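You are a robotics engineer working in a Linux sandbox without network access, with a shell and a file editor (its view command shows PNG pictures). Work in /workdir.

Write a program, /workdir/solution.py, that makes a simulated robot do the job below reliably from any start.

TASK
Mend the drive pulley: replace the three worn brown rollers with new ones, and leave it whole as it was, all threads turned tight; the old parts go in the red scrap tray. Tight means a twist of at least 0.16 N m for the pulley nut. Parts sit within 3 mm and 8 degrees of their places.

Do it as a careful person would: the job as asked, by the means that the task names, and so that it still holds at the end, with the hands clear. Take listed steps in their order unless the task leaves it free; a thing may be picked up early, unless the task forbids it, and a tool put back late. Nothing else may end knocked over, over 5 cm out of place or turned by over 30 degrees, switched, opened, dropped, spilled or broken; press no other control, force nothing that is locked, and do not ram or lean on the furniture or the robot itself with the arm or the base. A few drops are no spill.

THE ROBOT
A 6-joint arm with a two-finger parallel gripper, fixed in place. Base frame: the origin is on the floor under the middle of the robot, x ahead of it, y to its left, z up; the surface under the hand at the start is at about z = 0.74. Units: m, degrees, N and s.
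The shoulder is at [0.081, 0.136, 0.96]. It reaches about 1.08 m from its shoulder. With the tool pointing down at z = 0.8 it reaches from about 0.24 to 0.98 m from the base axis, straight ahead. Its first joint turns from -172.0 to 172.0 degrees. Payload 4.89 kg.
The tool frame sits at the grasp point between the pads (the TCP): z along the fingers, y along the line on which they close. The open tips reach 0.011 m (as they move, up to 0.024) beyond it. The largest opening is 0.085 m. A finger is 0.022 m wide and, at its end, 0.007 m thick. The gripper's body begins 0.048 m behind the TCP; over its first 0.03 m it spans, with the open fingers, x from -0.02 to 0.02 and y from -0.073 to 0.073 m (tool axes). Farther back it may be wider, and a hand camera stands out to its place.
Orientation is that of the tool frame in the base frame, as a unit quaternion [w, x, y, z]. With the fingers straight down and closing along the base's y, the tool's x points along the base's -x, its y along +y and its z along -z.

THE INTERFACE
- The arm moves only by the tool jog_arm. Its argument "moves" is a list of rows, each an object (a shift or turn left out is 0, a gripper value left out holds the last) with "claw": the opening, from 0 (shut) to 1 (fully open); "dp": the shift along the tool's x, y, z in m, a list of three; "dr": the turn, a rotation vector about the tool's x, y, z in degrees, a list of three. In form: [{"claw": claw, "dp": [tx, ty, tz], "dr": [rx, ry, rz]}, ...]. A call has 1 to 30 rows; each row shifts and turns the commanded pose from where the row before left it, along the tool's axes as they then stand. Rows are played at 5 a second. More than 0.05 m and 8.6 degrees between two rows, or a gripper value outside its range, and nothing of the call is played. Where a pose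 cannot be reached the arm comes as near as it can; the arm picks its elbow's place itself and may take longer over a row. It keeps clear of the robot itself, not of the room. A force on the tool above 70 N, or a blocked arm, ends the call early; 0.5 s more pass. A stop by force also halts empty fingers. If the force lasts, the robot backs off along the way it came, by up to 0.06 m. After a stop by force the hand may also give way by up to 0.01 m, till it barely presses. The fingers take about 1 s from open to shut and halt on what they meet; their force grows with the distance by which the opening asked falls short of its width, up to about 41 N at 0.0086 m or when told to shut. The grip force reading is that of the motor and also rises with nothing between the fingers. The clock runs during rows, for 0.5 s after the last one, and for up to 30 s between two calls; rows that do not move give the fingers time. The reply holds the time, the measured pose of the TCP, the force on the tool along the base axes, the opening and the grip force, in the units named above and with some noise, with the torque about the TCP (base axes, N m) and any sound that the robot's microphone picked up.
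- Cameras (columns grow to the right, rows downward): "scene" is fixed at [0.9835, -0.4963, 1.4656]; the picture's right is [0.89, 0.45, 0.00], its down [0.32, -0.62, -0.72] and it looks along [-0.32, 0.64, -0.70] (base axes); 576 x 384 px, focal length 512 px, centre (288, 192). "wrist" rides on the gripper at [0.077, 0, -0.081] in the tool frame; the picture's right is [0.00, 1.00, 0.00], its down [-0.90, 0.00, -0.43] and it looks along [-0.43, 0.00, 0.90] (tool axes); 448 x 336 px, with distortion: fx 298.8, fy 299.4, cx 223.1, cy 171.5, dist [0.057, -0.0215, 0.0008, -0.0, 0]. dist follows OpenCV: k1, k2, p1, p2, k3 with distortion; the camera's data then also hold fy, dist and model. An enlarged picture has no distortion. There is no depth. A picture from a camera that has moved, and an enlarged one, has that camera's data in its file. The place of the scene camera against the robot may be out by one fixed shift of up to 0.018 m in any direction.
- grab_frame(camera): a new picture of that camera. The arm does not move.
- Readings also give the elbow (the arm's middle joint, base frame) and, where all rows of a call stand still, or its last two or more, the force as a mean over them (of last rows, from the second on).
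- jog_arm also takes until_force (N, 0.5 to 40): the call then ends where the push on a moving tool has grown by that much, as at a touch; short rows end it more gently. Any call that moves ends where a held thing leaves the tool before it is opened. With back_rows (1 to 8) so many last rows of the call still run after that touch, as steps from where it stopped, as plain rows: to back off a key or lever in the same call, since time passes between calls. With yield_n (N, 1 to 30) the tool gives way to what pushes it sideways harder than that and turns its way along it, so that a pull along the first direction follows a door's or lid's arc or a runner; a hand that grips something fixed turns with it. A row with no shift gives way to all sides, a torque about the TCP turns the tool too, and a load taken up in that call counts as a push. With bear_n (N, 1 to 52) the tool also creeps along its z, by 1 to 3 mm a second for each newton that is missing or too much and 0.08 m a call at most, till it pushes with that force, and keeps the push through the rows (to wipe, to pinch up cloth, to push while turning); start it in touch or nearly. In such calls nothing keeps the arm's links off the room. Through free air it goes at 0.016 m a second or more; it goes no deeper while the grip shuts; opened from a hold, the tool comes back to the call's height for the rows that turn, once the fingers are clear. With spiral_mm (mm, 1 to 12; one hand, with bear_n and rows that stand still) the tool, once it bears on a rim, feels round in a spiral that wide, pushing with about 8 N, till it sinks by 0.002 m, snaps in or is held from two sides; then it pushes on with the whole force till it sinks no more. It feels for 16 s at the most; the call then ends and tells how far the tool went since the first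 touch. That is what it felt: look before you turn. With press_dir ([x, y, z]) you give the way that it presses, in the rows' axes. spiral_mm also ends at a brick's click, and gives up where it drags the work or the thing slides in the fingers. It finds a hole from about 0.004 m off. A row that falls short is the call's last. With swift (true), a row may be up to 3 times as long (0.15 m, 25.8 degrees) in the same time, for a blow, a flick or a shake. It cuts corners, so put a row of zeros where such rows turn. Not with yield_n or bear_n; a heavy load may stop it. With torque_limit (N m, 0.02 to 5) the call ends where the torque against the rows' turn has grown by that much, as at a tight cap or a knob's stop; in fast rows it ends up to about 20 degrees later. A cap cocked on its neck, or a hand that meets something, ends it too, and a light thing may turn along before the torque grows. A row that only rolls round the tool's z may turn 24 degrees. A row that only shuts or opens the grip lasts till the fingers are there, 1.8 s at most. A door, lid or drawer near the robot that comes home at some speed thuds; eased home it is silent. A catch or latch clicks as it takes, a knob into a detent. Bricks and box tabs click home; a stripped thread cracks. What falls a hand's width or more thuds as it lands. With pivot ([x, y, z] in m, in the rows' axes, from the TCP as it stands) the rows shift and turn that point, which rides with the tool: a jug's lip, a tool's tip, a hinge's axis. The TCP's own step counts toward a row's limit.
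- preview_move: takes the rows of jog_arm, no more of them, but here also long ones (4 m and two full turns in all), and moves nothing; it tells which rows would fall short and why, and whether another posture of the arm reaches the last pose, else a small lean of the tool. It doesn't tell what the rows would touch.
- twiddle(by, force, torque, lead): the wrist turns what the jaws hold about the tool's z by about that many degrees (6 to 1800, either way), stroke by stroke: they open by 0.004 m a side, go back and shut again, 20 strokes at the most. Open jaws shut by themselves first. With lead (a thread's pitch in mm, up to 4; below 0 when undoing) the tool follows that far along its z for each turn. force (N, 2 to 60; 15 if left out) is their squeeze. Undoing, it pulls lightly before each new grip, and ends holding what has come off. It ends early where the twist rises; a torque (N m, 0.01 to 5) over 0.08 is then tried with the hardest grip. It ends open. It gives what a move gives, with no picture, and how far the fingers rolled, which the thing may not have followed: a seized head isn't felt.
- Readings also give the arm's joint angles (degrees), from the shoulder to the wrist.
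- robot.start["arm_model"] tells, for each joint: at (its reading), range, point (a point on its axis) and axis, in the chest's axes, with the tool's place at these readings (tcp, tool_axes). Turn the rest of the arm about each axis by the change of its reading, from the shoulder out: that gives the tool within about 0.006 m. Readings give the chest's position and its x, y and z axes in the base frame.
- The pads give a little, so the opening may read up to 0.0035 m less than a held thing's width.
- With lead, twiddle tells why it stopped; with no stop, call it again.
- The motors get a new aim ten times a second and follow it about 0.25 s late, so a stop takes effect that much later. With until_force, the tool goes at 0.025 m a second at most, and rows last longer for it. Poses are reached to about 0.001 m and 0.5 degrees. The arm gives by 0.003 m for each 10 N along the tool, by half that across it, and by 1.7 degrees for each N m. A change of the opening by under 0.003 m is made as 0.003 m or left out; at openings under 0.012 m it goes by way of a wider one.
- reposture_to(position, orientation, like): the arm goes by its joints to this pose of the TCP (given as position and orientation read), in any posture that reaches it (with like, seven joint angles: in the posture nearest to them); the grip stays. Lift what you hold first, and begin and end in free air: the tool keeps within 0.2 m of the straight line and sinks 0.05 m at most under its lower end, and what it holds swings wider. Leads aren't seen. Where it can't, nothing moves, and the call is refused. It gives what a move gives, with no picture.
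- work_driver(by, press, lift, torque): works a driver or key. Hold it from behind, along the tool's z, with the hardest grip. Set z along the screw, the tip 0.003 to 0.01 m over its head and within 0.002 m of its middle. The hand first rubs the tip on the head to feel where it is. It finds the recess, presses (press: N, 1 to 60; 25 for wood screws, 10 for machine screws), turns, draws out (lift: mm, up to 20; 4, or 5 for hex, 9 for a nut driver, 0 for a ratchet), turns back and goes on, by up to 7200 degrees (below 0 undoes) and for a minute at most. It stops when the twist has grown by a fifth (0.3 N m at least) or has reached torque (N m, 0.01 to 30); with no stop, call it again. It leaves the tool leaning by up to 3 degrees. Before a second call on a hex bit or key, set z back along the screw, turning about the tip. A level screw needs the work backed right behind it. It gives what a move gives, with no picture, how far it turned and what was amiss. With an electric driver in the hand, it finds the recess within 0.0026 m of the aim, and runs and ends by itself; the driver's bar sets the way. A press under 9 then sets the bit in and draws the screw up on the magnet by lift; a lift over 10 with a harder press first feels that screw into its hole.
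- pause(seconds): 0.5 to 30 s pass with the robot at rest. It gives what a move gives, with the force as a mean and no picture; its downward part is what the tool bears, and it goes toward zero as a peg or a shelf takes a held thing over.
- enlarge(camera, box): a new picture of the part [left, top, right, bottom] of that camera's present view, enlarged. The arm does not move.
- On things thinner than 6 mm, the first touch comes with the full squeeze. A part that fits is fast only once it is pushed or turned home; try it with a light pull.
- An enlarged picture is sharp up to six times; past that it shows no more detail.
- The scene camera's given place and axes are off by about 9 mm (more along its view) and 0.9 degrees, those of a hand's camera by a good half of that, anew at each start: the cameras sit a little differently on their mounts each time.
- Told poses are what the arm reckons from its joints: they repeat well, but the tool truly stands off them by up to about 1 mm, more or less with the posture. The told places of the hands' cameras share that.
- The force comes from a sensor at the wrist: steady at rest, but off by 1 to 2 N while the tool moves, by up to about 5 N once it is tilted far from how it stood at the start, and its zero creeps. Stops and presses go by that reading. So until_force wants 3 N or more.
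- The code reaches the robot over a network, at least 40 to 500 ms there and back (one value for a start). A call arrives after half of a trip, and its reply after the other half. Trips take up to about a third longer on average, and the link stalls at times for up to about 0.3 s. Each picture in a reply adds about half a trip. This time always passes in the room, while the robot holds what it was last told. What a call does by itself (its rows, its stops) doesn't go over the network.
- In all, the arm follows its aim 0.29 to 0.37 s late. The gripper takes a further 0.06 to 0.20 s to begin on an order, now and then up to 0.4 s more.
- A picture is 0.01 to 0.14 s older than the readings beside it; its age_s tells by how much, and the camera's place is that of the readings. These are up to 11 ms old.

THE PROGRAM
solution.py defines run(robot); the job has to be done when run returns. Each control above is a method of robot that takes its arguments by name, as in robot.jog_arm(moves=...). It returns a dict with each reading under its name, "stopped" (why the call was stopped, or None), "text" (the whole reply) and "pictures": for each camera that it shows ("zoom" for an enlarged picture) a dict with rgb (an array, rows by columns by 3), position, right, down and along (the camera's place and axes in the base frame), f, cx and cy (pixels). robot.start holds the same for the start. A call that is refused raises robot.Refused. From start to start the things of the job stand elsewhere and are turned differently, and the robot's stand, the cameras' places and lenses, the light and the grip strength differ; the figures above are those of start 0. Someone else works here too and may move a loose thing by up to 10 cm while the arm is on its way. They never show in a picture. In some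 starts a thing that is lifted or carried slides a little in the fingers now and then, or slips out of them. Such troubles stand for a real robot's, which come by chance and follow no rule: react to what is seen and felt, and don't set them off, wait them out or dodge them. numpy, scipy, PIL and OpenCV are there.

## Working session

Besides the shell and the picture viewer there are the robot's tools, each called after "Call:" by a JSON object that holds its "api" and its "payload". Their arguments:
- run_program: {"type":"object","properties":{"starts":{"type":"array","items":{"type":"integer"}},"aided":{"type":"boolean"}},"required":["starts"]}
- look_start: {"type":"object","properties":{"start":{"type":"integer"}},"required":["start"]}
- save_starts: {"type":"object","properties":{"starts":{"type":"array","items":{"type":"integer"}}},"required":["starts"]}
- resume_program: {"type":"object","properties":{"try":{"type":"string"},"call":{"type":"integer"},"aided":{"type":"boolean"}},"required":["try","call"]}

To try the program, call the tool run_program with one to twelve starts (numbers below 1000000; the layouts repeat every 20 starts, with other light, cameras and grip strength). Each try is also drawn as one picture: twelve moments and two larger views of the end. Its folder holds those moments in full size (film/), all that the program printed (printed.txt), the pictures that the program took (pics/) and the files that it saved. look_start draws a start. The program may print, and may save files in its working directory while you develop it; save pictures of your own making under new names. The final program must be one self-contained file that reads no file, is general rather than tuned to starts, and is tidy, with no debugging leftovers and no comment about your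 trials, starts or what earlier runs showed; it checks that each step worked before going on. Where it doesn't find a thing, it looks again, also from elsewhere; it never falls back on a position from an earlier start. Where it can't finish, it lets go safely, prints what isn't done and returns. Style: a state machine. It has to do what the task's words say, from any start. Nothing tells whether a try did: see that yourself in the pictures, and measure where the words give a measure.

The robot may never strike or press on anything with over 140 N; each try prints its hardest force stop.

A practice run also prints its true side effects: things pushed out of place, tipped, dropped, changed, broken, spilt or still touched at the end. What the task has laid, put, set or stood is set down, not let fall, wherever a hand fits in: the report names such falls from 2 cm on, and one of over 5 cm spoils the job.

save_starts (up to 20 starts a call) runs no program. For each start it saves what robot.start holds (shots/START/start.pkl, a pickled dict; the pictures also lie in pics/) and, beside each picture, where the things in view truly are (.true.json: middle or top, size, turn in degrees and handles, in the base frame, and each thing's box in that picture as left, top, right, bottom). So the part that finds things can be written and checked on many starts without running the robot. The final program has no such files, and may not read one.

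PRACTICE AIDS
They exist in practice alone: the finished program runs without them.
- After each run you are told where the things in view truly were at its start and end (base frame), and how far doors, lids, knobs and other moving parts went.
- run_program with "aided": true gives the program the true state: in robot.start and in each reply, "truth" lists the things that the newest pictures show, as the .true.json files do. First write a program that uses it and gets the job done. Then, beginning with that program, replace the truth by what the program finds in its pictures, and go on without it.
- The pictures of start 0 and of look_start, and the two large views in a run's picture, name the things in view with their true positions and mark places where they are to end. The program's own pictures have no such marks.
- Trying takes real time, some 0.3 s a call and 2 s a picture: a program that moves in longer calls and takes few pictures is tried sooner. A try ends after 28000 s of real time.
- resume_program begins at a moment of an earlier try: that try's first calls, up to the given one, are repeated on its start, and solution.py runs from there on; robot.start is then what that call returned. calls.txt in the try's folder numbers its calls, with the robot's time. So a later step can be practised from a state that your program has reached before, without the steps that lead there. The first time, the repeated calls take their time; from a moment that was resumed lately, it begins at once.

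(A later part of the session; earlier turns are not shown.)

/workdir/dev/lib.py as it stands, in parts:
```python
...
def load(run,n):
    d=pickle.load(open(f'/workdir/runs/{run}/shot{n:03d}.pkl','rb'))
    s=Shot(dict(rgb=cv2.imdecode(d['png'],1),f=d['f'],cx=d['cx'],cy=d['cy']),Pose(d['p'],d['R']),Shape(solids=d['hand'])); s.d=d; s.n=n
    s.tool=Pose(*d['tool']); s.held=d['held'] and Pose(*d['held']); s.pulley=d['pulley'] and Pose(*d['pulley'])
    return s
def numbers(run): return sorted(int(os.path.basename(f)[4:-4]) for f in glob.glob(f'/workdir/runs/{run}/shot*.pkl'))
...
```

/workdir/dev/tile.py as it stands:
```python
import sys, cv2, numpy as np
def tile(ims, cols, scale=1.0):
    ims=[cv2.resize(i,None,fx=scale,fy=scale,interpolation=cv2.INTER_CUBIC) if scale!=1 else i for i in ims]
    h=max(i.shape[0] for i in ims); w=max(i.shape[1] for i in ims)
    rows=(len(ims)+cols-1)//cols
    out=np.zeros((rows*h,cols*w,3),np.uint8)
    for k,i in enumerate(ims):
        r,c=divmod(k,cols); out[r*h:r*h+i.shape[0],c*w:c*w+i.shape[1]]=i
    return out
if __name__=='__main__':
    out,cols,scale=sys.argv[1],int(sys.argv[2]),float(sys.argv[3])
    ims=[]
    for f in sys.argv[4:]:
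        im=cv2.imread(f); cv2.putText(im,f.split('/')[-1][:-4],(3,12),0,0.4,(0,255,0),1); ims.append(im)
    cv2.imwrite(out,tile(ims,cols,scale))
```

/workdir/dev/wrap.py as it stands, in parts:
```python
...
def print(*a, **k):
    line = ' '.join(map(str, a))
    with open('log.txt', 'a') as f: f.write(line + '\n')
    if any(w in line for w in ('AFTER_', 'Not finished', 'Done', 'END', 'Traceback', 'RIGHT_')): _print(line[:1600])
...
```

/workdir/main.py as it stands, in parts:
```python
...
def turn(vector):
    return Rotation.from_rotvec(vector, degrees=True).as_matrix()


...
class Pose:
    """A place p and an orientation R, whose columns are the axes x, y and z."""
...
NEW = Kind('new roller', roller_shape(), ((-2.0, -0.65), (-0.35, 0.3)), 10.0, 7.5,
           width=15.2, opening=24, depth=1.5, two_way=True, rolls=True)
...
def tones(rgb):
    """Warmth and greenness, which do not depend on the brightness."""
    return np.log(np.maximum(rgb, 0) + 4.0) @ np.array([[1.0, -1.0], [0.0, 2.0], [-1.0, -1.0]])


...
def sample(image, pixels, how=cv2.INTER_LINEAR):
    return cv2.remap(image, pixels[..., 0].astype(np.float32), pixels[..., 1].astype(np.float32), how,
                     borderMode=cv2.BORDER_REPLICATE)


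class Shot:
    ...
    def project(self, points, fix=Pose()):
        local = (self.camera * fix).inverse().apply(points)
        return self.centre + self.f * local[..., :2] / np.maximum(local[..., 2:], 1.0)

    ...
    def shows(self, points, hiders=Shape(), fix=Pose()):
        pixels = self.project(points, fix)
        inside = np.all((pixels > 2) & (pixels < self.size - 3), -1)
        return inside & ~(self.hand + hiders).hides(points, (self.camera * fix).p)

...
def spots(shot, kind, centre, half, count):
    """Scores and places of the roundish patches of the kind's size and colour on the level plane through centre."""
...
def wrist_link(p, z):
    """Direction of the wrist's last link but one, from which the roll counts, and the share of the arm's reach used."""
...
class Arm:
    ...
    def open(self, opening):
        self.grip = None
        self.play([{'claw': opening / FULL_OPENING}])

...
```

View /tmp/a.png

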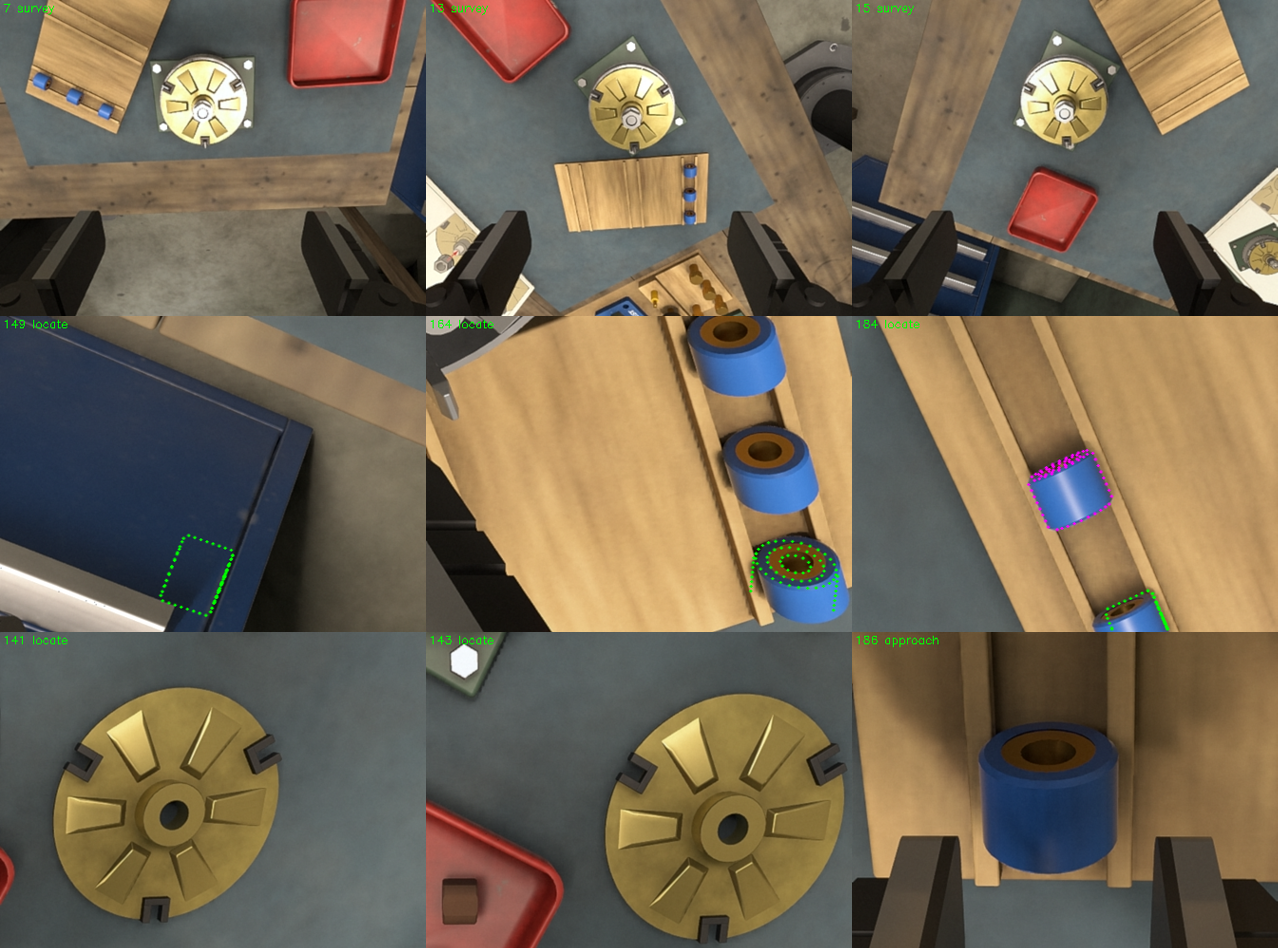

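```bash
cd /workdir/dev; grep -n -A12 "304s c151" ../runs/012_start8/log.txt | cut -c1-200 | head -20; grep -B3 "s164 new" ../runs/012_start8/log.txt | cut -c1-260 | head -4;  cat > h1.py <<'E'
from lib import *
import re
def fixof(run):
    l=[x for x in open(f'/workdir/runs/{run}/log.txt') if 'fix[' in x][-1]; v=[float(q) for q in re.findall(r'-?\d+\.\d+',l.split('fix')[1])]
    return Pose(v[:3],turn(v[3:]))
def overviews(run):
    S=[load(run,n) for n in numbers(run)[:16]]; S=[s for s in S if s.d['state']=='survey' and s.tool.p[2]>1000]
    for s in S: s.camera=s.camera*fixof(run)
    return S
if __name__=='__main__':
  for run in sys.argv[1:]:
    T=json.load(open(f'/workdir/shots/{int(run.split("start")[1])%20}/pics/000_scene.true.json'))['things']
    B=np.array([t['centre'] for t in T if t['name']=='new blue roller'])*1000
    for s in overviews(run):
        c=s.pulley.p+Z*12
        print(run,s.n,[(round(float(sc),2),int(np.linalg.norm((B-p)[:,:2],axis=1).min())) for sc,p in spots(s,NEW,c,360,6)],[tones(sample(s.rgb,s.project(b+Z*8)[None,None]))[0,0].round(2).tolist() for b in B[:1] if s.shows(b[None])])
E
python3 h1.py 012_start0 012_start1 012_start8
```

```text
216:304s c151 LOCATE new roller to the pulley w 23.9 z 791.1 roll -163 F -0.4 T -0.14
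217-      c152 t307.7 jog11 p[504.8 -787.7 875.4] j7 -101.1 F[0.2 -0.2 -0.1] Tz 0.01 w 23.9 
218-    s153 new roller cov 0.02 at[534.7 -932.6 750.0] d[2.4 0.8 -0.0] yaw -1.6 axis[1.00 0.05 0.00] err[53.7 -499.6 -6.0] yaw 150 tilt 90
219-      c154 t310.1 jog13 p[494.8 -770.4 985.4] j7 -101.3 F[0.1 -0.3 -0.2] Tz 0.0 w 84.7 
220-      c156 t311.9 jog10 p[492.8 -766.6 1004.1] j7 -101.5 F[0.2 1.1 0.4] Tz 0.0 w 84.7 
221-      c158 t314.3 jog16 p[491.6 -764.7 1011.8] j7 -101.4 F[0.4 0.4 -0.2] Tz 0.0 w 84.7 
222-      c160 t316.6 jog7 p[490.5 -762.5 1023.0] j7 -101.5 F[0.5 0.1 0.1] Tz 0.01 w 84.7 
223-      c163 t320.0 jog14 p[489.6 -761.9 1028.8] j7 -101.5 F[0.6 -0.3 -0.5] Tz 0.02 w 84.7 
224-    s164 new roller cov 0.53 at[510.0 -387.1 749.7] d[-3.5 -10.1 2.2] yaw 58.5 axis[0.52 0.85 0.06] err[7.0 7.9 -6.3] yaw 150 tilt 90
225-    s164 new roller cov 0.55 at[533.9 -351.2 749.4] d[-3.1 -12.9 1.9] yaw 43.9 axis[0.72 0.70 0.01] err[8.9 5.8 -6.6] yaw 150 tilt 90
226-320s c164 APPROACH new roller to the pulley w 84.7 z 1028.8 roll -101 F -0.5 T 0.02
227-      c165 t325.1 jog15 p[534.3 -351.1 801.8] j7 -4.0 F[0.7 0.8 0.1] Tz 0.03 w 23.6 
228-    s166 new roller cov 0.44 at[546.2 -353.3 749.3] d[12.3 -2.2 -0.1] yaw -133.5 axis[0.69 0.72 -0.03] err[21.2 3.7 -6.7] yaw 150 tilt 90
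      c158 t314.3 jog16 p[491.6 -764.7 1011.8] j7 -101.4 F[0.4 0.4 -0.2] Tz 0.0 w 84.7 
      c160 t316.6 jog7 p[490.5 -762.5 1023.0] j7 -101.5 F[0.5 0.1 0.1] Tz 0.01 w 84.7 
      c163 t320.0 jog14 p[489.6 -761.9 1028.8] j7 -101.5 F[0.6 -0.3 -0.5] Tz 0.02 w 84.7 
    s164 new roller cov 0.53 at[510.0 -387.1 749.7] d[-3.5 -10.1 2.2] yaw 58.5 axis[0.52 0.85 0.06] err[7.0 7.9 -6.3] yaw 150 tilt 90
012_start0 7 [(0.57, 1), (0.53, 3), (0.35, 4), (0.16, 448), (0.1, 410), (0.1, 422)] [[-0.44, -0.12]]
012_start0 13 [(0.44, 5), (0.38, 6), (0.34, 7)] [[-0.62, -0.09]]
012_start0 15 [(0.64, 2), (0.42, 2), (0.22, 429), (0.21, 418), (0.21, 422), (0.18, 440)] []
012_start1 7 [(0.15, 484), (0.15, 570), (0.13, 523), (0.12, 467), (0.12, 437), (0.12, 409)] []
012_start1 13 [(0.58, 5), (0.54, 7), (0.44, 9), (0.36, 203), (0.27, 251), (0.07, 224)] [[-0.79, -0.05]]
012_start1 15 [(0.62, 3), (0.59, 3), (0.55, 1), (0.24, 445), (0.24, 456), (0.23, 481)] [[-0.62, -0.11]]
012_start8 7 [(0.67, 4), (0.58, 5), (0.56, 2), (0.12, 473), (0.09, 504), (0.09, 450)] [[-0.79, -0.02]]
012_start8 13 [(0.61, 6), (0.54, 9), (0.48, 11), (0.42, 250), (0.09, 286), (0.06, 256)] [[-0.91, 0.03]]
012_start8 15 [(0.19, 440), (0.19, 486), (0.15, 463), (0.13, 509), (0.12, 522), (0.12, 437)] []
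```

```bash
cd /workdir; grep -A22 "c13[5-6] t" runs/012_start8/log.txt | cut -c1-150 | head -26; sed -n '138,146p' runs/012_start8/calls.txt | cut -c1-300; cd dev; python3 - <<'E'
from lib import *
for p in ([504.8,-787.7,875.4],[494.8,-770.4,985.4],[489.6,-761.9,1028.8]): print(wrist_link(np.array(p),-Z)[1])
E
```

```text
      c135 t279.7 jog9 p[579.7 -747.0 805.3] j7 0.2 F[0.5 0.2 -0.2] Tz 0.02 w 15.2 
280s c135 PLACE worn roller to the tray w 15.2 z 805.3 roll 0 F -0.2 T 0.02
      c136 t283.0 jog15 p[580.1 -747.2 776.6] j7 -0.3 F[0.3 0.2 0.9] Tz 0.02 w 15.2 stopped in row 12: the force on the tool changed by as much as was
    feel left -0.0 off[-0.1 -0.1 -0.0] F 0.9
283s c136 RELEASE worn roller to the tray w 15.2 z 776.6 roll -0 F 0.9 T 0.02
      c137 t284.3 jog1 p[580.1 -747.2 776.6] j7 -0.3 F[0.3 0.4 0.4] Tz 0.0 w 20.7 
      c138 t285.9 jog3 p[580.1 -747.2 808.9] j7 -0.3 F[-0.2 0.2 0.2] Tz 0.02 w 20.7 
    s139 worn roller cov 0.96 at[582.0 -749.8 754.0] d[1.8 -2.5 0.0] yaw 117.4 axis[0.89 0.46 0.03] err[1.0 0.2 0.0] yaw -63 tilt 90
286s c139 LOCATE new roller to the pulley w 20.7 z 808.9 roll -0 F 0.2 T 0.02
      c140 t290.2 jog16 p[561.9 -718.5 1006.4] j7 -0.5 F[0.1 -0.2 0.0] Tz 0.02 w 20.7 
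      c142 t292.0 jog12 p[561.2 -716.8 1014.5] j7 -0.5 F[0.7 0.1 0.1] Tz 0.01 w 20.7 
      c144 t294.3 jog11 p[559.4 -714.9 1025.4] j7 -0.5 F[0.9 -0.1 -0.3] Tz 0.01 w 85.1 
      c146 t296.2 jog10 p[558.2 -712.8 1035.7] j7 -0.6 F[0.2 0.2 -0.1] Tz 0.01 w 85.1 
      c148 t298.6 jog7 p[557.4 -712.3 1041.2] j7 -0.6 F[0.4 0.1 0.3] Tz 0.01 w 85.1 
    s149 new roller cov 0.58 at[531.2 -912.5 750.1] d[2.1 8.7 2.5] yaw 4.7 axis[1.00 0.05 0.00] err[50.2 -479.5 -5.9] yaw 150 tilt 90
    s149 new roller cov 0.61 at[532.3 -933.4 750.0] d[3.2 4.6 2.5] yaw -1.2 axis[1.00 0.05 0.00] err[51.3 -500.4 -6.0] yaw 150 tilt 90
299s c149 APPROACH new roller to the pulley w 85.1 z 1041.2 roll -1 F 0.3 T 0.01
      c150 t303.7 jog16 p[516.6 -904.1 791.1] j7 -163.2 F[1.5 1.2 -0.4] Tz -0.14 w 23.9 
    s151 new roller cov 0.03 at[521.7 -925.2 750.0] d[-10.6 8.3 -0.0] yaw -1.1 axis[1.00 0.06 0.00] err[40.7 -492.2 -6.0] yaw 150 tilt 90
    joint at[532.3 -933.7 749.8] yaw 2.9 axis[1.00 0.05 0.00] err[51.3 -500.7 -6.2] yaw 150 tilt 90 cov[0.61 0.01]
304s c151 LOCATE new roller to the pulley w 23.9 z 791.1 roll -163 F -0.4 T -0.14
      c152 t307.7 jog11 p[504.8 -787.7 875.4] j7 -101.1 F[0.2 -0.2 -0.1] Tz 0.01 w 23.9 
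    s153 new roller cov 0.02 at[534.7 -932.6 750.0] d[2.4 0.8 -0.0] yaw -1.6 axis[1.00 0.05 0.00] err[53.7 -499.6 -6.0] yaw 150 tilt 90
      c154 t310.1 jog13 p[494.8 -770.4 985.4] j7 -101.3 F[0.1 -0.3 -0.2] Tz 0.0 w 84.7 
      c156 t311.9 jog10 p[492.8 -766.6 1004.1] j7 -101.5 F[0.2 1.1 0.4] Tz 0.0 w 84.7 
138 285.9 s jog_arm
139 286.2 s enlarge
140 290.2 s jog_arm
141 290.6 s enlarge
142 292.0 s jog_arm
143 292.3 s enlarge
144 294.3 s jog_arm
145 294.7 s enlarge
146 296.2 s jog_arm
0.975153195932946
0.9697756073513175
0.9704779539827192
```

```bash
cd /workdir; wc -l src/*.py dev/wrap.py dev/lib.py; cat src/a_geometry.py src/b_parts.py
```

```text
  185 src/a_geometry.py
  108 src/b_parts.py
  210 src/c_vision.py
  208 src/d_robot.py
  556 src/e_job.py
   73 dev/wrap.py
   20 dev/lib.py
 1360 total
"""Renew the three worn rollers of a drive pulley.

The job is a list of steps, each of which takes one part to one goal.  A state machine works them off: it finds the
part in the wrist camera's pictures by fitting the part's edges, takes it, sets it down by touch and checks the result.
Lengths are in mm and angles in degrees; only Arm and Eyes speak the robot's own units.
"""
import math
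from dataclasses import dataclass

import cv2
import numpy as np
from scipy.spatial.transform import Rotation

X, Y, Z = np.eye(3)


# ---------------------------------------------------------------------------------------------------------- geometry

def length(vector):
    return float(np.linalg.norm(vector))


def unit(vector):
    return vector / (length(vector) + 1e-12)


def level(vector):
    return vector * (1.0, 1.0, 0.0)


def wrap(angle, period=360.0):
    return (angle + period / 2) % period - period / 2


def turn(vector):
    return Rotation.from_rotvec(vector, degrees=True).as_matrix()


def turn_vector(matrix):
    return Rotation.from_matrix(matrix).as_rotvec(degrees=True)


def angle_between(a, b):
    return math.degrees(math.atan2(length(np.cross(a, b)), a @ b))


def swing(a, b):
    """Rotation vector of the shortest turn from direction a to direction b."""
    return unit(np.cross(a, b)) * angle_between(a, b)


def bearing(angle):
    return turn(Z * angle) @ X


class Pose:
    """A place p and an orientation R, whose columns are the axes x, y and z."""

    def __init__(self, p=(0.0, 0.0, 0.0), R=np.eye(3)):
        self.p, self.R = np.array(p, float), R
        self.x, self.y, self.z = R.T

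    @classmethod
    def upright(cls, p, yaw=0.0):
        return cls(p, turn(Z * yaw))

    @classmethod
    def from_axes(cls, p, y, z):
        return cls(p, np.column_stack([np.cross(y, z), y, z]))

    @property
    def yaw(self):
        return math.degrees(math.atan2(self.x[1], self.x[0]))

    def __mul__(self, other):
        return Pose(self.apply(other.p), self.R @ other.R)

    def inverse(self):
        return Pose(-self.p @ self.R, self.R.T)

    def apply(self, points):
        return points @ self.R.T + self.p

    def moved(self, shift):
        return Pose(self.p + shift, self.R)

    def raised_to(self, height):
        return self.moved(Z * (height - self.p[2]))

    def turned(self, vector, pivot=None):
        pivot, R = self.p if pivot is None else pivot, turn(vector)
        return Pose(pivot + R @ (self.p - pivot), R @ self.R)


class Shape:
    """Edges to look for in pictures, and convex solids that hide edges and stand in the hand's way."""

    def __init__(self, points=(), tangents=(), barrels=(), solids=()):
        self.points, self.tangents = np.reshape(points, (-1, 3)), np.reshape(tangents, (-1, 3))
        self.barrels, self.solids = list(barrels), list(solids)

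    def __add__(self, other):
        return Shape(np.vstack([self.points, other.points]), np.vstack([self.tangents, other.tangents]),
                     self.barrels + other.barrels, self.solids + other.solids)

    def at(self, pose):
        return Shape(pose.apply(self.points), self.tangents @ pose.R.T,
                     [(pose.apply(a), pose.apply(b), radius) for a, b, radius in self.barrels],
                     [(normals @ pose.R.T, offsets + normals @ pose.R.T @ pose.p) for normals, offsets in self.solids])

    def around(self, count, first=0.0):
        return join(self.at(Pose.upright((0, 0, 0), first + 360 * i / count)) for i in range(count))

    def plain(self):
        """The solids alone, without edges."""
        return Shape(solids=self.solids)

    def hides(self, points, eye):
        hidden = np.zeros(len(points), bool)
        for normals, offsets in self.solids:
            slope = (eye - points) @ normals.T + 1e-9
            crossing = (offsets - 0.15 - points @ normals.T) / slope
            hidden |= np.where(slope < 0, crossing, 0).max(1) < np.where(slope > 0, crossing, 1).min(1)
        return hidden

    def outline(self, eye):
        """Points and tangents of the edges and silhouettes that show from eye."""
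        drawing = Shape(self.points, self.tangents)
        for a, b, radius in self.barrels:
            axis = unit(b - a)
            out = eye - a - axis * ((eye - a) @ axis)
            if length(out) > 2 * radius:
                cosine = radius / length(out)
                for side in (-1, 1):
                    offset = radius * (cosine * unit(out) + side * math.sqrt(1 - cosine ** 2) * np.cross(axis, unit(out)))
                    drawing += line(a + offset, b + offset)
        seen = ~self.hides(drawing.points, eye)
        return drawing.points[seen], drawing.tangents[seen]

    def distance(self, points):
        """A lower bound of the gap between the points and the solids; below zero they overlap."""
        return min((points @ normals.T - offsets).max(1).min() for normals, offsets in self.solids)


def join(shapes):
    return sum(shapes, Shape())


def line(a, b):
    a, b = np.array(a, float), np.array(b, float)
    count = int(np.clip(length(b - a) / 1.8, 1, 16))
    return Shape(a + np.outer((np.arange(count) + 0.5) / count, b - a), np.tile(unit(b - a), (count, 1)))


def path(corners, height):
    return join(line((*a, height), (*b, height)) for a, b in zip(corners, corners[1:]))


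def polygon(count, radius, first=0.0):
    return [radius * bearing(first + 360 * i / count)[:2] for i in range(count)]


def ring(radius, height):
    spokes = np.array([(*corner, 0) for corner in polygon(int(np.clip(3 * radius, 12, 72)), 1.0)])
    return Shape(radius * spokes + height * Z, np.cross(Z, spokes))


def prism(corners, bottom, top):
    """A solid on a convex polygon whose corners run anticlockwise."""
    corners = np.array([(*corner, 0.0) for corner in corners])
    normals = np.array([unit(np.cross(side, Z)) for side in np.roll(corners, -1, 0) - corners])
    return Shape(solids=[(np.vstack([normals, Z, -Z]), np.append((normals * corners).sum(1), (top, -bottom)))])


def block(x, y, z):
    return prism([(x[0], y[0]), (x[1], y[0]), (x[1], y[1]), (x[0], y[1])], *z)


def cylinder(radius, bottom, top):
    return prism(polygon(24, radius), bottom, top) + Shape(barrels=[(bottom * Z, top * Z, radius)])


def disc(radius, bottom, top):
    return cylinder(radius, bottom, top) + ring(radius, bottom) + ring(radius, top)


# --------------------------------------------------------------------------------------------------------- the things

BENCH = 740.0           # rough height of the bench; the true one is felt
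PITCH = 1.25            # of the pulley nut's right-hand thread
TIGHT = 0.16            # N m
TIGHTEN_TO = 0.30       # N m
SHAFT_TOP = 94.2        # this and the following heights count from the bench
RIM_TOP = 50.2
RIM_RADIUS = 54.6
POCKET_RADIUS = 31.0
POCKET_HEIGHT = 46.0


@dataclass
class Kind:
    """What a sort of part looks like and how it is held.  Its frame has z along its axis and lies in its middle."""
    name: str
    shape: Shape
    colour: tuple           # ranges of its warmth and greenness
    radius: float
    half: float             # half of its length along the axis
    period: float = 0.0     # turn about the axis after which it looks the same; 0 if it is round
    width: float = 0.0      # between the fingers
    opening: float = 0.0    # of the fingers on their way to it
    depth: float = 0.0      # by which the fingertips reach past its middle
    seat: float = 0.0       # height of its middle on the pulley
    two_way: bool = False   # its two ends are alike
    rolls: bool = False     # it is fitted with its axis level, and held by its ends


def nut_shape():
    corners = polygon(6, 11.0, 30)
    ribs = join(line((*corner, -4.5), (*corner, 6.0)) for corner in corners)
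    hexagon = prism(corners, -6.5, 6.5) + path(corners + corners[:1], 6.5) + ribs
    return hexagon + cylinder(12.0, -6.5, -5.0).plain() + ring(11.9, -5.8) + ring(6.27, 6.5) + ring(6.27, -6.5)


def plate_shape():
    fork = [(39.6, -6.2), (52, -6.2), (52, -2.75), (43.2, -2.75), (43.2, 2.75), (52, 2.75), (52, 6.2), (39.6, 6.2)]
    guide = block((39.6, 52), (-6.2, 6.2), (-7.2, -0.4)) + path(fork + fork[:1], -0.4)
    hub = cylinder(13.6, -4.7, 7.2) + ring(13.6, 7.2) + ring(6.4, 7.2)
    return cylinder(51.6, -7.2, -4.7).plain() + ring(51.6, -4.7) + hub + guide.around(3, 30)


def roller_shape():
    ends = join(ring(9.6, end) + ring(6.8, end) + ring(3.6, end) for end in (-7.4, 7.4))
    return cylinder(10.0, -7.4, 7.4) + ends


def tray_shape():
    half = join(line((-50, y, 13.7), (50, y, 13.7)) for y in (52.5, 55))
    half += join(line((x, -40, 13.7), (x, 40, 13.7)) for x in (62.5, 65))
    half += block((-65, 65), (52.5, 55), (-14, 13.7)) + block((62.5, 65), (-55, 55), (-14, 13.7))
    return half.around(2) + block((-65, 65), (-55, 55), (-14, -10))


def housing_shape():
    """The open pulley, in a frame on the bench whose x axis runs through a pocket."""
    rim = ring(RIM_RADIUS, RIM_TOP) + ring(52.2, RIM_TOP) + block((52, 54.2), (-7.1, 7.1), (0, RIM_TOP)).around(24)
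    fin = block((44.6, 54), (-2, 2), (0, 66))
    shaft = cylinder(12.1, 0, 56).plain() + ring(12.1, 56) + cylinder(5, 0, SHAFT_TOP).plain() + ring(5, SHAFT_TOP)
    return cylinder(54, 0, 43).plain() + cylinder(6, 0, 91.5).plain() + rim + fin.around(3, 30) + shaft


GREY = ((-0.05, 0.45), (-0.12, 0.15))
NUT = Kind('pulley nut', nut_shape(), GREY, 12.0, 6.5, period=60, width=18.8, opening=32, depth=2.8, seat=89.5)
SPACER = Kind('spacer ring', disc(10.9, -6, 6) + ring(6.4, -6) + ring(6.4, 6), GREY, 11.0, 6.0,
              width=21.3, opening=34, depth=3.5, seat=77.0, two_way=True)
PLATE = Kind('ramp plate', plate_shape(), ((0.45, 1.2), (0.36, 0.9)), 52.0, 7.2,
             period=120, width=26.8, opening=37, depth=2.0, seat=63.7)
WORN = Kind('worn roller', roller_shape(), ((0.4, 1.1), (-0.4, -0.07)), 10.0, 7.5,
            width=15.2, opening=20.5, depth=1.5, two_way=True, rolls=True)
NEW = Kind('new roller', roller_shape(), ((-2.0, -0.65), (-0.35, 0.3)), 10.0, 7.5,
           width=15.2, opening=24, depth=1.5, two_way=True, rolls=True)
SOUND = Kind('white roller', roller_shape(), GREY, 10.0, 7.5, two_way=True, rolls=True)
TRAY = Kind('scrap tray', tray_shape(), ((0.6, 2.0), (-2.0, -0.55)), 60.0, 14.0, period=180)
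HOUSING = housing_shape()


def whole_pulley():
    """The closed pulley, in the ramp plate's frame, with those edges of the nut that do not depend on its turn."""
    stack = SPACER.shape.at(Pose(Z * SPACER.seat)) + (disc(12, -6.5, -5).plain() + ring(11.9, -5.8) + ring(6.27, 6.5)
                                                     + cylinder(10.2, -6.5, 6.5).plain()).at(Pose(Z * NUT.seat))
    rim = ring(RIM_RADIUS, RIM_TOP) + ring(52.2, RIM_TOP) + cylinder(RIM_RADIUS, 0, RIM_TOP).plain()
    return PLATE.shape + (stack + rim).at(Pose(-Z * PLATE.seat))


PULLEY = Kind('drive pulley', whole_pulley(), PLATE.colour, PLATE.radius, PLATE.half, period=120)


def resting_turns(kind):
    """The orientations in which a thing of that kind may lie on a level surface."""
    spins = np.arange(0, kind.period, 500 / kind.radius / 2 + 1 if kind.period < 180 else 8) if kind.period else [0]
    turns = [turn(Z * spin) for spin in spins]
    if kind.radius < 20:
        if not kind.two_way:
            turns += [R @ turn(X * 180) for R in turns]
        lean = 90 if kind.two_way else 100
        turns += [turn(Z * yaw) @ turn(Y * lean) for yaw in range(0, 180 if kind.two_way else 360, 15)]
    return turns


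def rest_height(kind, R):
    """How far the middle of a thing so turned lies above its lowest point."""
    upright = abs(R[2, 2])
    return kind.half * upright + kind.radius * math.sqrt(max(0.0, 1 - upright ** 2))
```

```bash
cd /workdir; cat src/c_vision.py src/d_robot.py
```

```text
# ------------------------------------------------------------------------------------------------------------ vision

def tones(rgb):
    """Warmth and greenness, which do not depend on the brightness."""
    return np.log(np.maximum(rgb, 0) + 4.0) @ np.array([[1.0, -1.0], [0.0, 2.0], [-1.0, -1.0]])


def likeness(rgb, colour):
    """1 where the colour is within the given ranges, falling to 0 outside them."""
    low, high = np.transpose(colour)
    tone = tones(rgb)
    return np.exp(-(np.maximum(np.maximum(low - tone, tone - high), 0) ** 2).sum(-1) / 0.12 ** 2)


def gradients(rgb, blur):
    image = cv2.GaussianBlur(np.sqrt(np.maximum(rgb, 0)), (0, 0), blur)
    return [cv2.Sobel(image, cv2.CV_32F, dx, 1 - dx, scale=1 / 8) for dx in (1, 0)]


def grain(gx, gy):
    """The size of gradient that the camera's noise explains."""
    return max(0.04, 2.5 * float(np.percentile(np.sqrt((gx ** 2 + gy ** 2).sum(-1)), 30)))


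def direction_field(rgb, blur):
    """Per pixel a complex number: twice the angle of the edge's normal, with a size near 1 where the edge is clear."""
    gx, gy = gradients(rgb, blur)
    return ((gx + 1j * gy) ** 2).sum(-1) / ((gx ** 2 + gy ** 2).sum(-1) + (1.5 * grain(gx, gy)) ** 2)


def sample(image, pixels, how=cv2.INTER_LINEAR):
    return cv2.remap(image, pixels[..., 0].astype(np.float32), pixels[..., 1].astype(np.float32), how,
                     borderMode=cv2.BORDER_REPLICATE)


class Shot:
    """A picture without distortion, the pose of its camera, and the fingers that were in front of it."""

    def __init__(self, picture, camera, hand):
        self.rgb = picture['rgb'].astype(np.float32)
        self.f, self.centre = picture['f'], np.array([picture['cx'], picture['cy']]) - 0.5
        self.size = np.array(self.rgb.shape[1::-1])
        self.camera, self.hand = camera, hand
        self.gx, self.gy = gradients(self.rgb, 0.8)
        self.grain = grain(self.gx, self.gy)

    def project(self, points, fix=Pose()):
        local = (self.camera * fix).inverse().apply(points)
        return self.centre + self.f * local[..., :2] / np.maximum(local[..., 2:], 1.0)

    def scale(self, point):
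        """Pixels for each mm at that point."""
        return self.f / length(point - self.camera.p)

    def on_level(self, pixel, height):
        ray = self.camera.R @ np.append((pixel - self.centre) / self.f, 1.0)
        return self.camera.p + ray * (height - self.camera.p[2]) / ray[2]

    def shows(self, points, hiders=Shape(), fix=Pose()):
        pixels = self.project(points, fix)
        inside = np.all((pixels > 2) & (pixels < self.size - 3), -1)
        return inside & ~(self.hand + hiders).hides(points, (self.camera * fix).p)

    def outline(self, shape, pose, hiders, fix=Pose()):
        """The shape's visible edge points, with their pixels and their normals in the picture."""
        points, tangents = shape.outline(pose.inverse().apply((self.camera * fix).p))
        pixels = self.project(pose.apply(points), fix)
        run = self.project(pose.apply(points + 0.1 * tangents), fix) - pixels
        size = np.linalg.norm(run, axis=1)
        keep = self.shows(pose.apply(points), hiders, fix) & (size > 0.04 * self.scale(pose.p))
        return points[keep], pixels[keep], run[keep, ::-1] * (1, -1) / size[keep, None]

    def edges(self, pixels, normals, reach):
        """For each pixel, how far along its normal the likeliest edge lies; nan where there is none."""
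        if not len(pixels):
            return np.zeros(0)
        steps = np.arange(-reach - 0.25, reach + 0.3, 0.25)
        tangents = normals[:, ::-1] * (1, -1)
        lanes = [(pixels + side * tangents)[:, None] + steps[:, None] * normals[:, None] for side in (-1.5, 0, 1.5)]
        gx, gy = (sum(sample(image, lane, cv2.INTER_CUBIC) for lane in lanes) / 3 for image in (self.gx, self.gy))
        nx, ny = normals.T[:, :, None, None]
        strength = np.sqrt(np.maximum(((gx * nx + gy * ny) ** 2 - 2 * (gx * ny - gy * nx) ** 2).sum(-1), 0))
        middle = strength[:, 1:-1]
        peaks = (middle > strength[:, :-2]) & (middle >= strength[:, 2:]) & (middle > self.grain)
        merit = peaks * np.sqrt(middle) * np.exp(-(steps[1:-1] / reach) ** 2)
        return np.where(peaks.any(1), steps[1:-1][merit.argmax(1)], np.nan)

    def coverage(self, shape, pose, hiders=Shape()):
        """The share of the shape's visible edges that the picture bears out."""
        _, pixels, normals = self.outline(shape, pose, hiders)
        offsets = self.edges(pixels, normals, max(1.25, 0.35 * self.scale(pose.p)))
        return np.isfinite(offsets).sum() / max(len(offsets), 24)

    def colour_share(self, kind, pose, hiders=Shape()):
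        """How much of the thing's place in the picture has the kind's colour."""
        steps = np.linspace(-0.7, 0.7, 9) * kind.radius
        points = pose.p + np.array([a * self.camera.x + b * self.camera.y for a in steps for b in steps])
        points += np.outer(np.ones(len(points)), unit(self.camera.p - pose.p) * kind.half)
        points = points[self.shows(points, hiders)]
        if not len(points):
            return 0.0
        return float(likeness(sample(self.rgb, self.project(points)[None]), kind.colour).mean())

    def flatten(self, centre, half, cell):
        """The picture laid on the level plane through centre: colours, places, and which of them are seen."""
        steps = np.arange(-half, half + cell / 2, cell)
        places = centre + np.stack([*np.meshgrid(steps, steps), np.zeros((len(steps),) * 2)], -1)
        image = cv2.GaussianBlur(self.rgb, (0, 0), max(0.5, 0.4 * cell * self.scale(centre)))
        seen = self.shows(places.reshape(-1, 3)).reshape(places.shape[:2])
        return sample(image, self.project(places)), places, seen


def spots(shot, kind, centre, half, count):
    """Scores and places of the roundish patches of the kind's size and colour on the level plane through centre."""
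    image, places, seen = shot.flatten(centre, half, kind.radius / 6)
    offsets = np.arange(-12, 13) / 6
    offsets = offsets + 1j * offsets[:, None]
    radii = np.abs(offsets)

    def mean(values, mask, weights=1.0):
        return cv2.filter2D(values.astype(np.float32), -1, mask * weights / mask.sum(), borderType=cv2.BORDER_CONSTANT)

    like, field = likeness(image, kind.colour) * seen, direction_field(image, 0.8) * seen
    patch = mean(like, radii < 0.8) - 0.5 * mean(like, (radii > 1.5) & (radii < 2))
    rim, doubled = (radii > 0.6) & (radii < 1.35), np.exp(2j * np.angle(offsets))
    roundness = mean(field.real, rim, doubled.real) + mean(field.imag, rim, doubled.imag)
    score = np.maximum(patch, 0) * np.maximum(roundness, 0)
    peaks = (score == cv2.dilate(score, np.ones((9, 9), np.uint8))) & (score > 0.01)
    return sorted(zip(score[peaks], places[peaks]), key=lambda spot: -spot[0])[:count]


def sweep(shot, shape, poses, span, hiders=Shape()):
    """The poses, each slid on its level by up to span to where it suits the picture, the best suited first."""
    reach = span * shot.scale(poses[0].p)
    step = max(1.0, reach / 12)
    field = direction_field(shot.rgb, max(1.0, 0.6 * step))
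    field = np.dstack([field.real, field.imag])
    steps = np.arange(-reach, reach + step / 2, step)
    shifts = np.stack(np.meshgrid(steps, steps), -1).reshape(-1, 2)
    results = []
    for pose in poses:
        _, pixels, normals = shot.outline(shape, pose, hiders)
        if len(pixels):
            doubled = (normals[:, 0] + 1j * normals[:, 1]) ** 2
            values = sample(field, pixels + shifts[:, None])
            scores = (values[..., 0] @ doubled.real + values[..., 1] @ doubled.imag) / (len(pixels) + 20)
            place = shot.on_level(shot.project(pose.p) + shifts[scores.argmax()], pose.p[2])
            results.append((scores.max(), Pose(place, pose.R)))
    return [pose for _, pose in sorted(results, key=lambda result: -result[0])] or poses


def fit(shots, shape, pose, spread, hiders=Shape(), axes=np.eye(3), starts=None):
    """Fit the shape's edges to the shots and return its pose and a correction of the camera's pose.

    spread tells how far the pose may be off: three shifts and three turns along the given axes, and six more for the
    camera if that is to be corrected too.  starts gives, for each shot, the pose at which to look for edges first.
    """
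    spread = np.maximum(spread, 1e-3)
    change = np.zeros(len(spread))

    def model(values):
        fix = Pose(values[6:9], turn(values[9:])) if len(values) > 6 else Pose()
        return pose.moved(axes @ values[:3]).turned(axes @ values[3:6]), fix

    def residuals(values):
        part, fix = model(values)
        return np.concatenate([((shot.project(part.apply(points), fix) - targets) * normals).sum(1)
                               for shot, points, targets, normals in matches])

    for reach in (2, 3, 2.5, 2, 1.5) if starts else (5, 4, 3, 2, 1.5):
        part, fix = model(change)
        matches = []
        for shot, start in zip(shots, starts or [part] * len(shots)):
            points, pixels, normals = shot.outline(shape, start, hiders, fix)
            offsets = shot.edges(pixels, normals, reach)
            found = np.isfinite(offsets)
            matches.append((shot, points[found], (pixels + offsets[:, None] * normals)[found], normals[found]))
        starts = None
        errors = residuals(change)
        slopes = np.column_stack([residuals(change + 0.01 * e) - errors for e in np.eye(len(change))]) / 0.01
        weights = np.ones(len(errors))
        for _ in range(5):
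            weighted = slopes.T * weights / 2.0 ** 2
            step = np.linalg.solve(weighted @ slopes + np.diag(spread ** -2.0), -weighted @ errors - change / spread ** 2)
            weights = 1 / (1 + ((errors + slopes @ step) / (0.35 * reach)) ** 2)
        change += step
    return model(change)


def match(shot, shape, poses, span, spread, hiders=Shape(), axes=np.eye(3)):
    """The coverage and the pose of the best fit that begins near one of the poses."""
    fits = [fit([shot], shape, pose, spread, hiders, axes)[0] for pose in sweep(shot, shape, poses, span, hiders)[:3]]
    return max(((shot.coverage(shape, pose, hiders), pose) for pose in fits), key=lambda result: result[0])


def bare_mat(shots, centre):
    """Places on the bench round centre, and which of them show the prevailing, cool colour of the work mat."""
    flats = [shot.flatten(centre, 300, 3.0) for shot in shots]
    places = flats[0][1]
    radii = np.linalg.norm(places - centre, axis=-1)
    near = np.vstack([tones(image)[seen & (radii > 90) & (radii < 200)] for image, _, seen in flats])
    counts, *bins = np.histogram2d(*near.T, 50, [(-0.7, 0.2), (-0.35, 0.55)])
    peak = np.unravel_index(cv2.GaussianBlur(counts, (0, 0), 2).argmax(), counts.shape)
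    mat = np.array([edges[i] + 0.009 for edges, i in zip(bins, peak)])
    bare = np.any([seen & (np.linalg.norm(tones(image) - mat, axis=-1) < 0.12) for image, _, seen in flats], 0)
    bare = (cv2.medianBlur(bare.astype(np.uint8), 5) > 0) & (radii > 90)
    patches = cv2.connectedComponents(bare.astype(np.uint8))[1]
    return places, bare & np.isin(patches, patches[bare & (radii < 130)])


# --------------------------------------------------------------------------------------------------------- the robot

FULL_OPENING = 85.0
ROLL_LIMIT = 166.0
SHOULDER = np.array([60.0, 0.0, 960.0])
ARM_OFFSET, ARM_LENGTH, WRIST_LINK, HAND_LENGTH = 134.0, 817.0, 100.0, 142.0


class Slipped(Exception):
    """The held part has left the fingers."""


class Bumped(Exception):
    """A move through free air met something."""


class Stuck(Exception):
    """The job cannot go on."""


def tip_reach(width):
    """How far the fingertips stand out beyond the TCP at that opening."""
    return math.sqrt(57.15 ** 2 - (width / 2 - 5.5) ** 2) - 32.9


def finger_blocks(width):
    tip, inner = tip_reach(width), width / 2
    return [((-11, 11), (inner, inner + 7.5), (tip - 6, tip)),
            ((-11, 11), (inner, inner + 12), (tip - 42, tip - 6)),
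            ((-19, 19), (inner, inner + 28), (tip - 60, tip - 42)),
            ((-20, 20), (0, 73), (tip - 110, tip - 60))]


def hand_shape(width):
    """The fingers, a little oversize, as things that hide edges."""
    return join(block(*(np.add(side, (-0.7, 0.7)) for side in sides)) for sides in finger_blocks(width)).around(2)


def hand_points(width):
    """Points on the fingers, the gripper's body and its camera, for judging how much room they have."""
    blocks = finger_blocks(width) + [((-65, 100), (0, 45), (-130, -72))]
    points = np.vstack([np.stack(np.meshgrid(*(np.linspace(*side, count) for side, count in zip(sides, (7, 3, 5)))), -1)
                        .reshape(-1, 3) for sides in blocks])
    return np.vstack([points, points * (1, -1, 1)])


def wrist_link(p, z):
    """Direction of the wrist's last link but one, from which the roll counts, and the share of the arm's reach used."""
    wrist = p - HAND_LENGTH * z - SHOULDER
    radius = max(length(level(wrist)), ARM_OFFSET)
    side = bearing(math.degrees(math.atan2(wrist[1], wrist[0]) - math.asin(ARM_OFFSET / radius)) + 90)
    link = unit(np.cross(side, z))
    return link, length(wrist + WRIST_LINK * link - ARM_OFFSET * side) / ARM_LENGTH


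def roll_of(pose):
    link = wrist_link(pose.p, pose.z)[0]
    return math.degrees(math.atan2(np.cross(link, pose.x) @ pose.z, link @ pose.x))


def tool_pose(p, roll, z=-Z):
    return Pose.from_axes(p, np.cross(z, turn(z * roll) @ wrist_link(p, z)[0]), z)


def within_reach(pose):
    return wrist_link(pose.p, pose.z)[1] < 0.985 and length(level(pose.p - SHOULDER)) > 300


def leaned(pose, pivot):
    """The tool's pose, leaned about pivot by as little as brings it within reach."""
    axis = unit(np.cross(pose.p - SHOULDER, Z))
    poses = [pose.turned(axis * angle, pivot) for angle in range(0, 42, 2)]
    return next(filter(within_reach, poses), poses[-1])


def drawn_in(pose):
    """The tool's pose, moved towards the robot by as little as brings it within reach."""
    poses = [pose.moved(unit(level(SHOULDER - pose.p)) * shift) for shift in range(0, 600, 10)]
    return next(filter(within_reach, poses), pose)


def rows_through(poses):
    steps = [a.inverse() * b for a, b in zip(poses, poses[1:])]
    return [{'dp': (step.p / 1000).tolist(), 'dr': turn_vector(step.R).tolist()} for step in steps]


def still(count):
    return [{'dp': [0.0, 0.0, 0.0]} for _ in range(count)]


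class Arm:
    """Moves the tool, keeps its latest readings, and notices when a held part is lost."""

    def __init__(self, robot):
        self.robot = robot
        self.grip = None
        self.read(robot.start)

    def read(self, reply):
        w, x, y, z = reply['orientation']
        self.pose = Pose(1000 * np.array(reply['position']), Rotation.from_quat([x, y, z, w]).as_matrix())
        self.width = 1000 * reply['gripper_width']
        self.push, self.twist = reply['force'][2], reply['torque'][2]

    def play(self, rows, **options):
        """Play the rows, and tell whether they ran to their end."""
        for first in range(0, len(rows), 30):
            reply = self.robot.jog_arm(moves=rows[first:first + 30], **options)
            self.read(reply)
            if self.grip and reply['stopped'] and 'until_force' not in options:
                self.read(self.robot.jog_arm(moves=still(1)))
            if self.grip and self.width < self.grip / 2:
                self.grip = None
                raise Slipped
            if reply['stopped']:
                return False
        return True

    def between(self, start, goal, step, step_turn):
        """Poses on the straight way from start to goal, with the roll going round the way that the wrist can."""
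        rolls = roll_of(start), roll_of(goal)
        angle = abs(rolls[1] - rolls[0]) + angle_between(start.z, goal.z)
        angle += angle_between(level(start.p - SHOULDER), level(goal.p - SHOULDER))
        count = max(1, math.ceil(length(goal.p - start.p) / step), math.ceil(angle / step_turn))
        return [tool_pose(start.p + share * (goal.p - start.p), rolls[0] + share * (rolls[1] - rolls[0]),
                          unit(start.z + share * (goal.z - start.z))) for share in np.arange(1, count + 1) / count]

    def move(self, *goals, opening=None, settle=False):
        """Go through the goals in free air."""
        poses = [self.pose]
        for goal in goals:
            poses += self.between(poses[-1], goal, 24 if self.grip else 45, 15 if self.grip else 22)
            poses.append(poses[-1])
        rows = rows_through(poses if settle else poses[:-1]) + still(settle)
        if opening is not None:
            rows[0]['claw'] = opening / FULL_OPENING
        if not self.play(rows, swift=any(length(row.get('dr', 0)) > 8.5 for row in rows)):
            raise Bumped

    def travel(self, goal, height, **options):
        """Rise to that height at least, cross over, and come down on the goal."""
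        if length(level(goal.p - self.pose.p)) < 12 and abs(roll_of(goal) - roll_of(self.pose)) < 10:
            return self.move(goal, **options)
        way = [drawn_in(pose.raised_to(height)) for pose in (self.pose, goal) if pose.p[2] < height - 2]
        return self.move(*way, goal, **options)

    def feel(self, goal, beyond, force=4.0):
        """Line up over the goal and go along the tool to it and beyond, till a touch.  Return the way left to go."""
        way = (goal.p - self.pose.p) @ goal.z
        marks = np.append(np.arange(way, 6, -5.0), np.arange(min(way, 6), -beyond - 0.1, -1.5))
        rows = rows_through([self.pose] + [goal.moved(-goal.z * mark) for mark in (*marks, -beyond)])
        touched = not self.play(rows, until_force=force)
        return (goal.p - self.pose.p) @ goal.z if touched else None

    def shut(self):
        self.play([{'claw': 0.0}])

    def open(self, opening):
        self.grip = None
        self.play([{'claw': opening / FULL_OPENING}])

    def screw_rows(self, angle, step):
        """Rows that turn the tool about its axis along the thread; above zero it is screwed in."""
        count = math.ceil(abs(angle) / step)
        return [{'dp': [0.0, 0.0, PITCH / 360e3 * angle / count], 'dr': [0.0, 0.0, angle / count]} for _ in range(count)]


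class Eyes:
    """Takes enlarged pictures, and knows where the wrist camera sits on the hand."""

    def __init__(self, robot, arm):
        self.robot, self.arm = robot, arm
        self.lens = robot.start['pictures']['wrist']
        told = self.told(self.lens)
        self.mount = arm.pose.inverse() * told
        self.offset = (told.p - arm.pose.p) @ told.R
        self.fix = Pose()

    @staticmethod
    def told(picture):
        axes = np.column_stack([picture[name] for name in ('right', 'down', 'along')])
        return Pose(1000 * np.array(picture['position']), Rotation.from_matrix(axes).as_matrix())

    def scene(self):
        picture = self.robot.grab_frame(camera='scene')['pictures']['scene']
        return Shot(picture, self.told(picture), Shape())

    def wrist(self, target, half):
        """A shot that shows at least half that far to each side of the target, as far as the camera's view goes."""
        local = (self.arm.pose * self.mount * self.fix).inverse().apply(target)
        size = np.array(self.lens['rgb'].shape[1::-1])
        box = size * np.clip(2 * half * self.lens['f'] / local[2] / size[1], 1 / 6, 1)
        middle = np.array([self.lens['cx'], self.lens['cy']]) + self.lens['f'] * local[:2] / local[2]
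        corner = np.clip(middle - box / 2, 0, size - box)
        reply = self.robot.enlarge(camera='wrist', box=[int(value) for value in (*corner, *(corner + box))])
        picture = reply['pictures']['zoom']
        axes = self.told(picture).R
        camera = Pose(self.arm.pose.p + axes @ self.offset, axes) * self.fix
        return Shot(picture, camera, hand_shape(self.arm.width).at(self.arm.pose))

    def viewpoint(self, target, height, roll, slant):
        """The tool's pose, at that height and roll, from which the target shows that far from straight below."""
        pose = tool_pose(np.append(target[:2], height), roll)
        camera = (pose * self.mount).p
        shift = pose.x * ((camera[2] - target[2]) * math.tan(math.radians(slant)) - self.mount.p[0])
        return drawn_in(tool_pose(pose.p + shift, roll))
```

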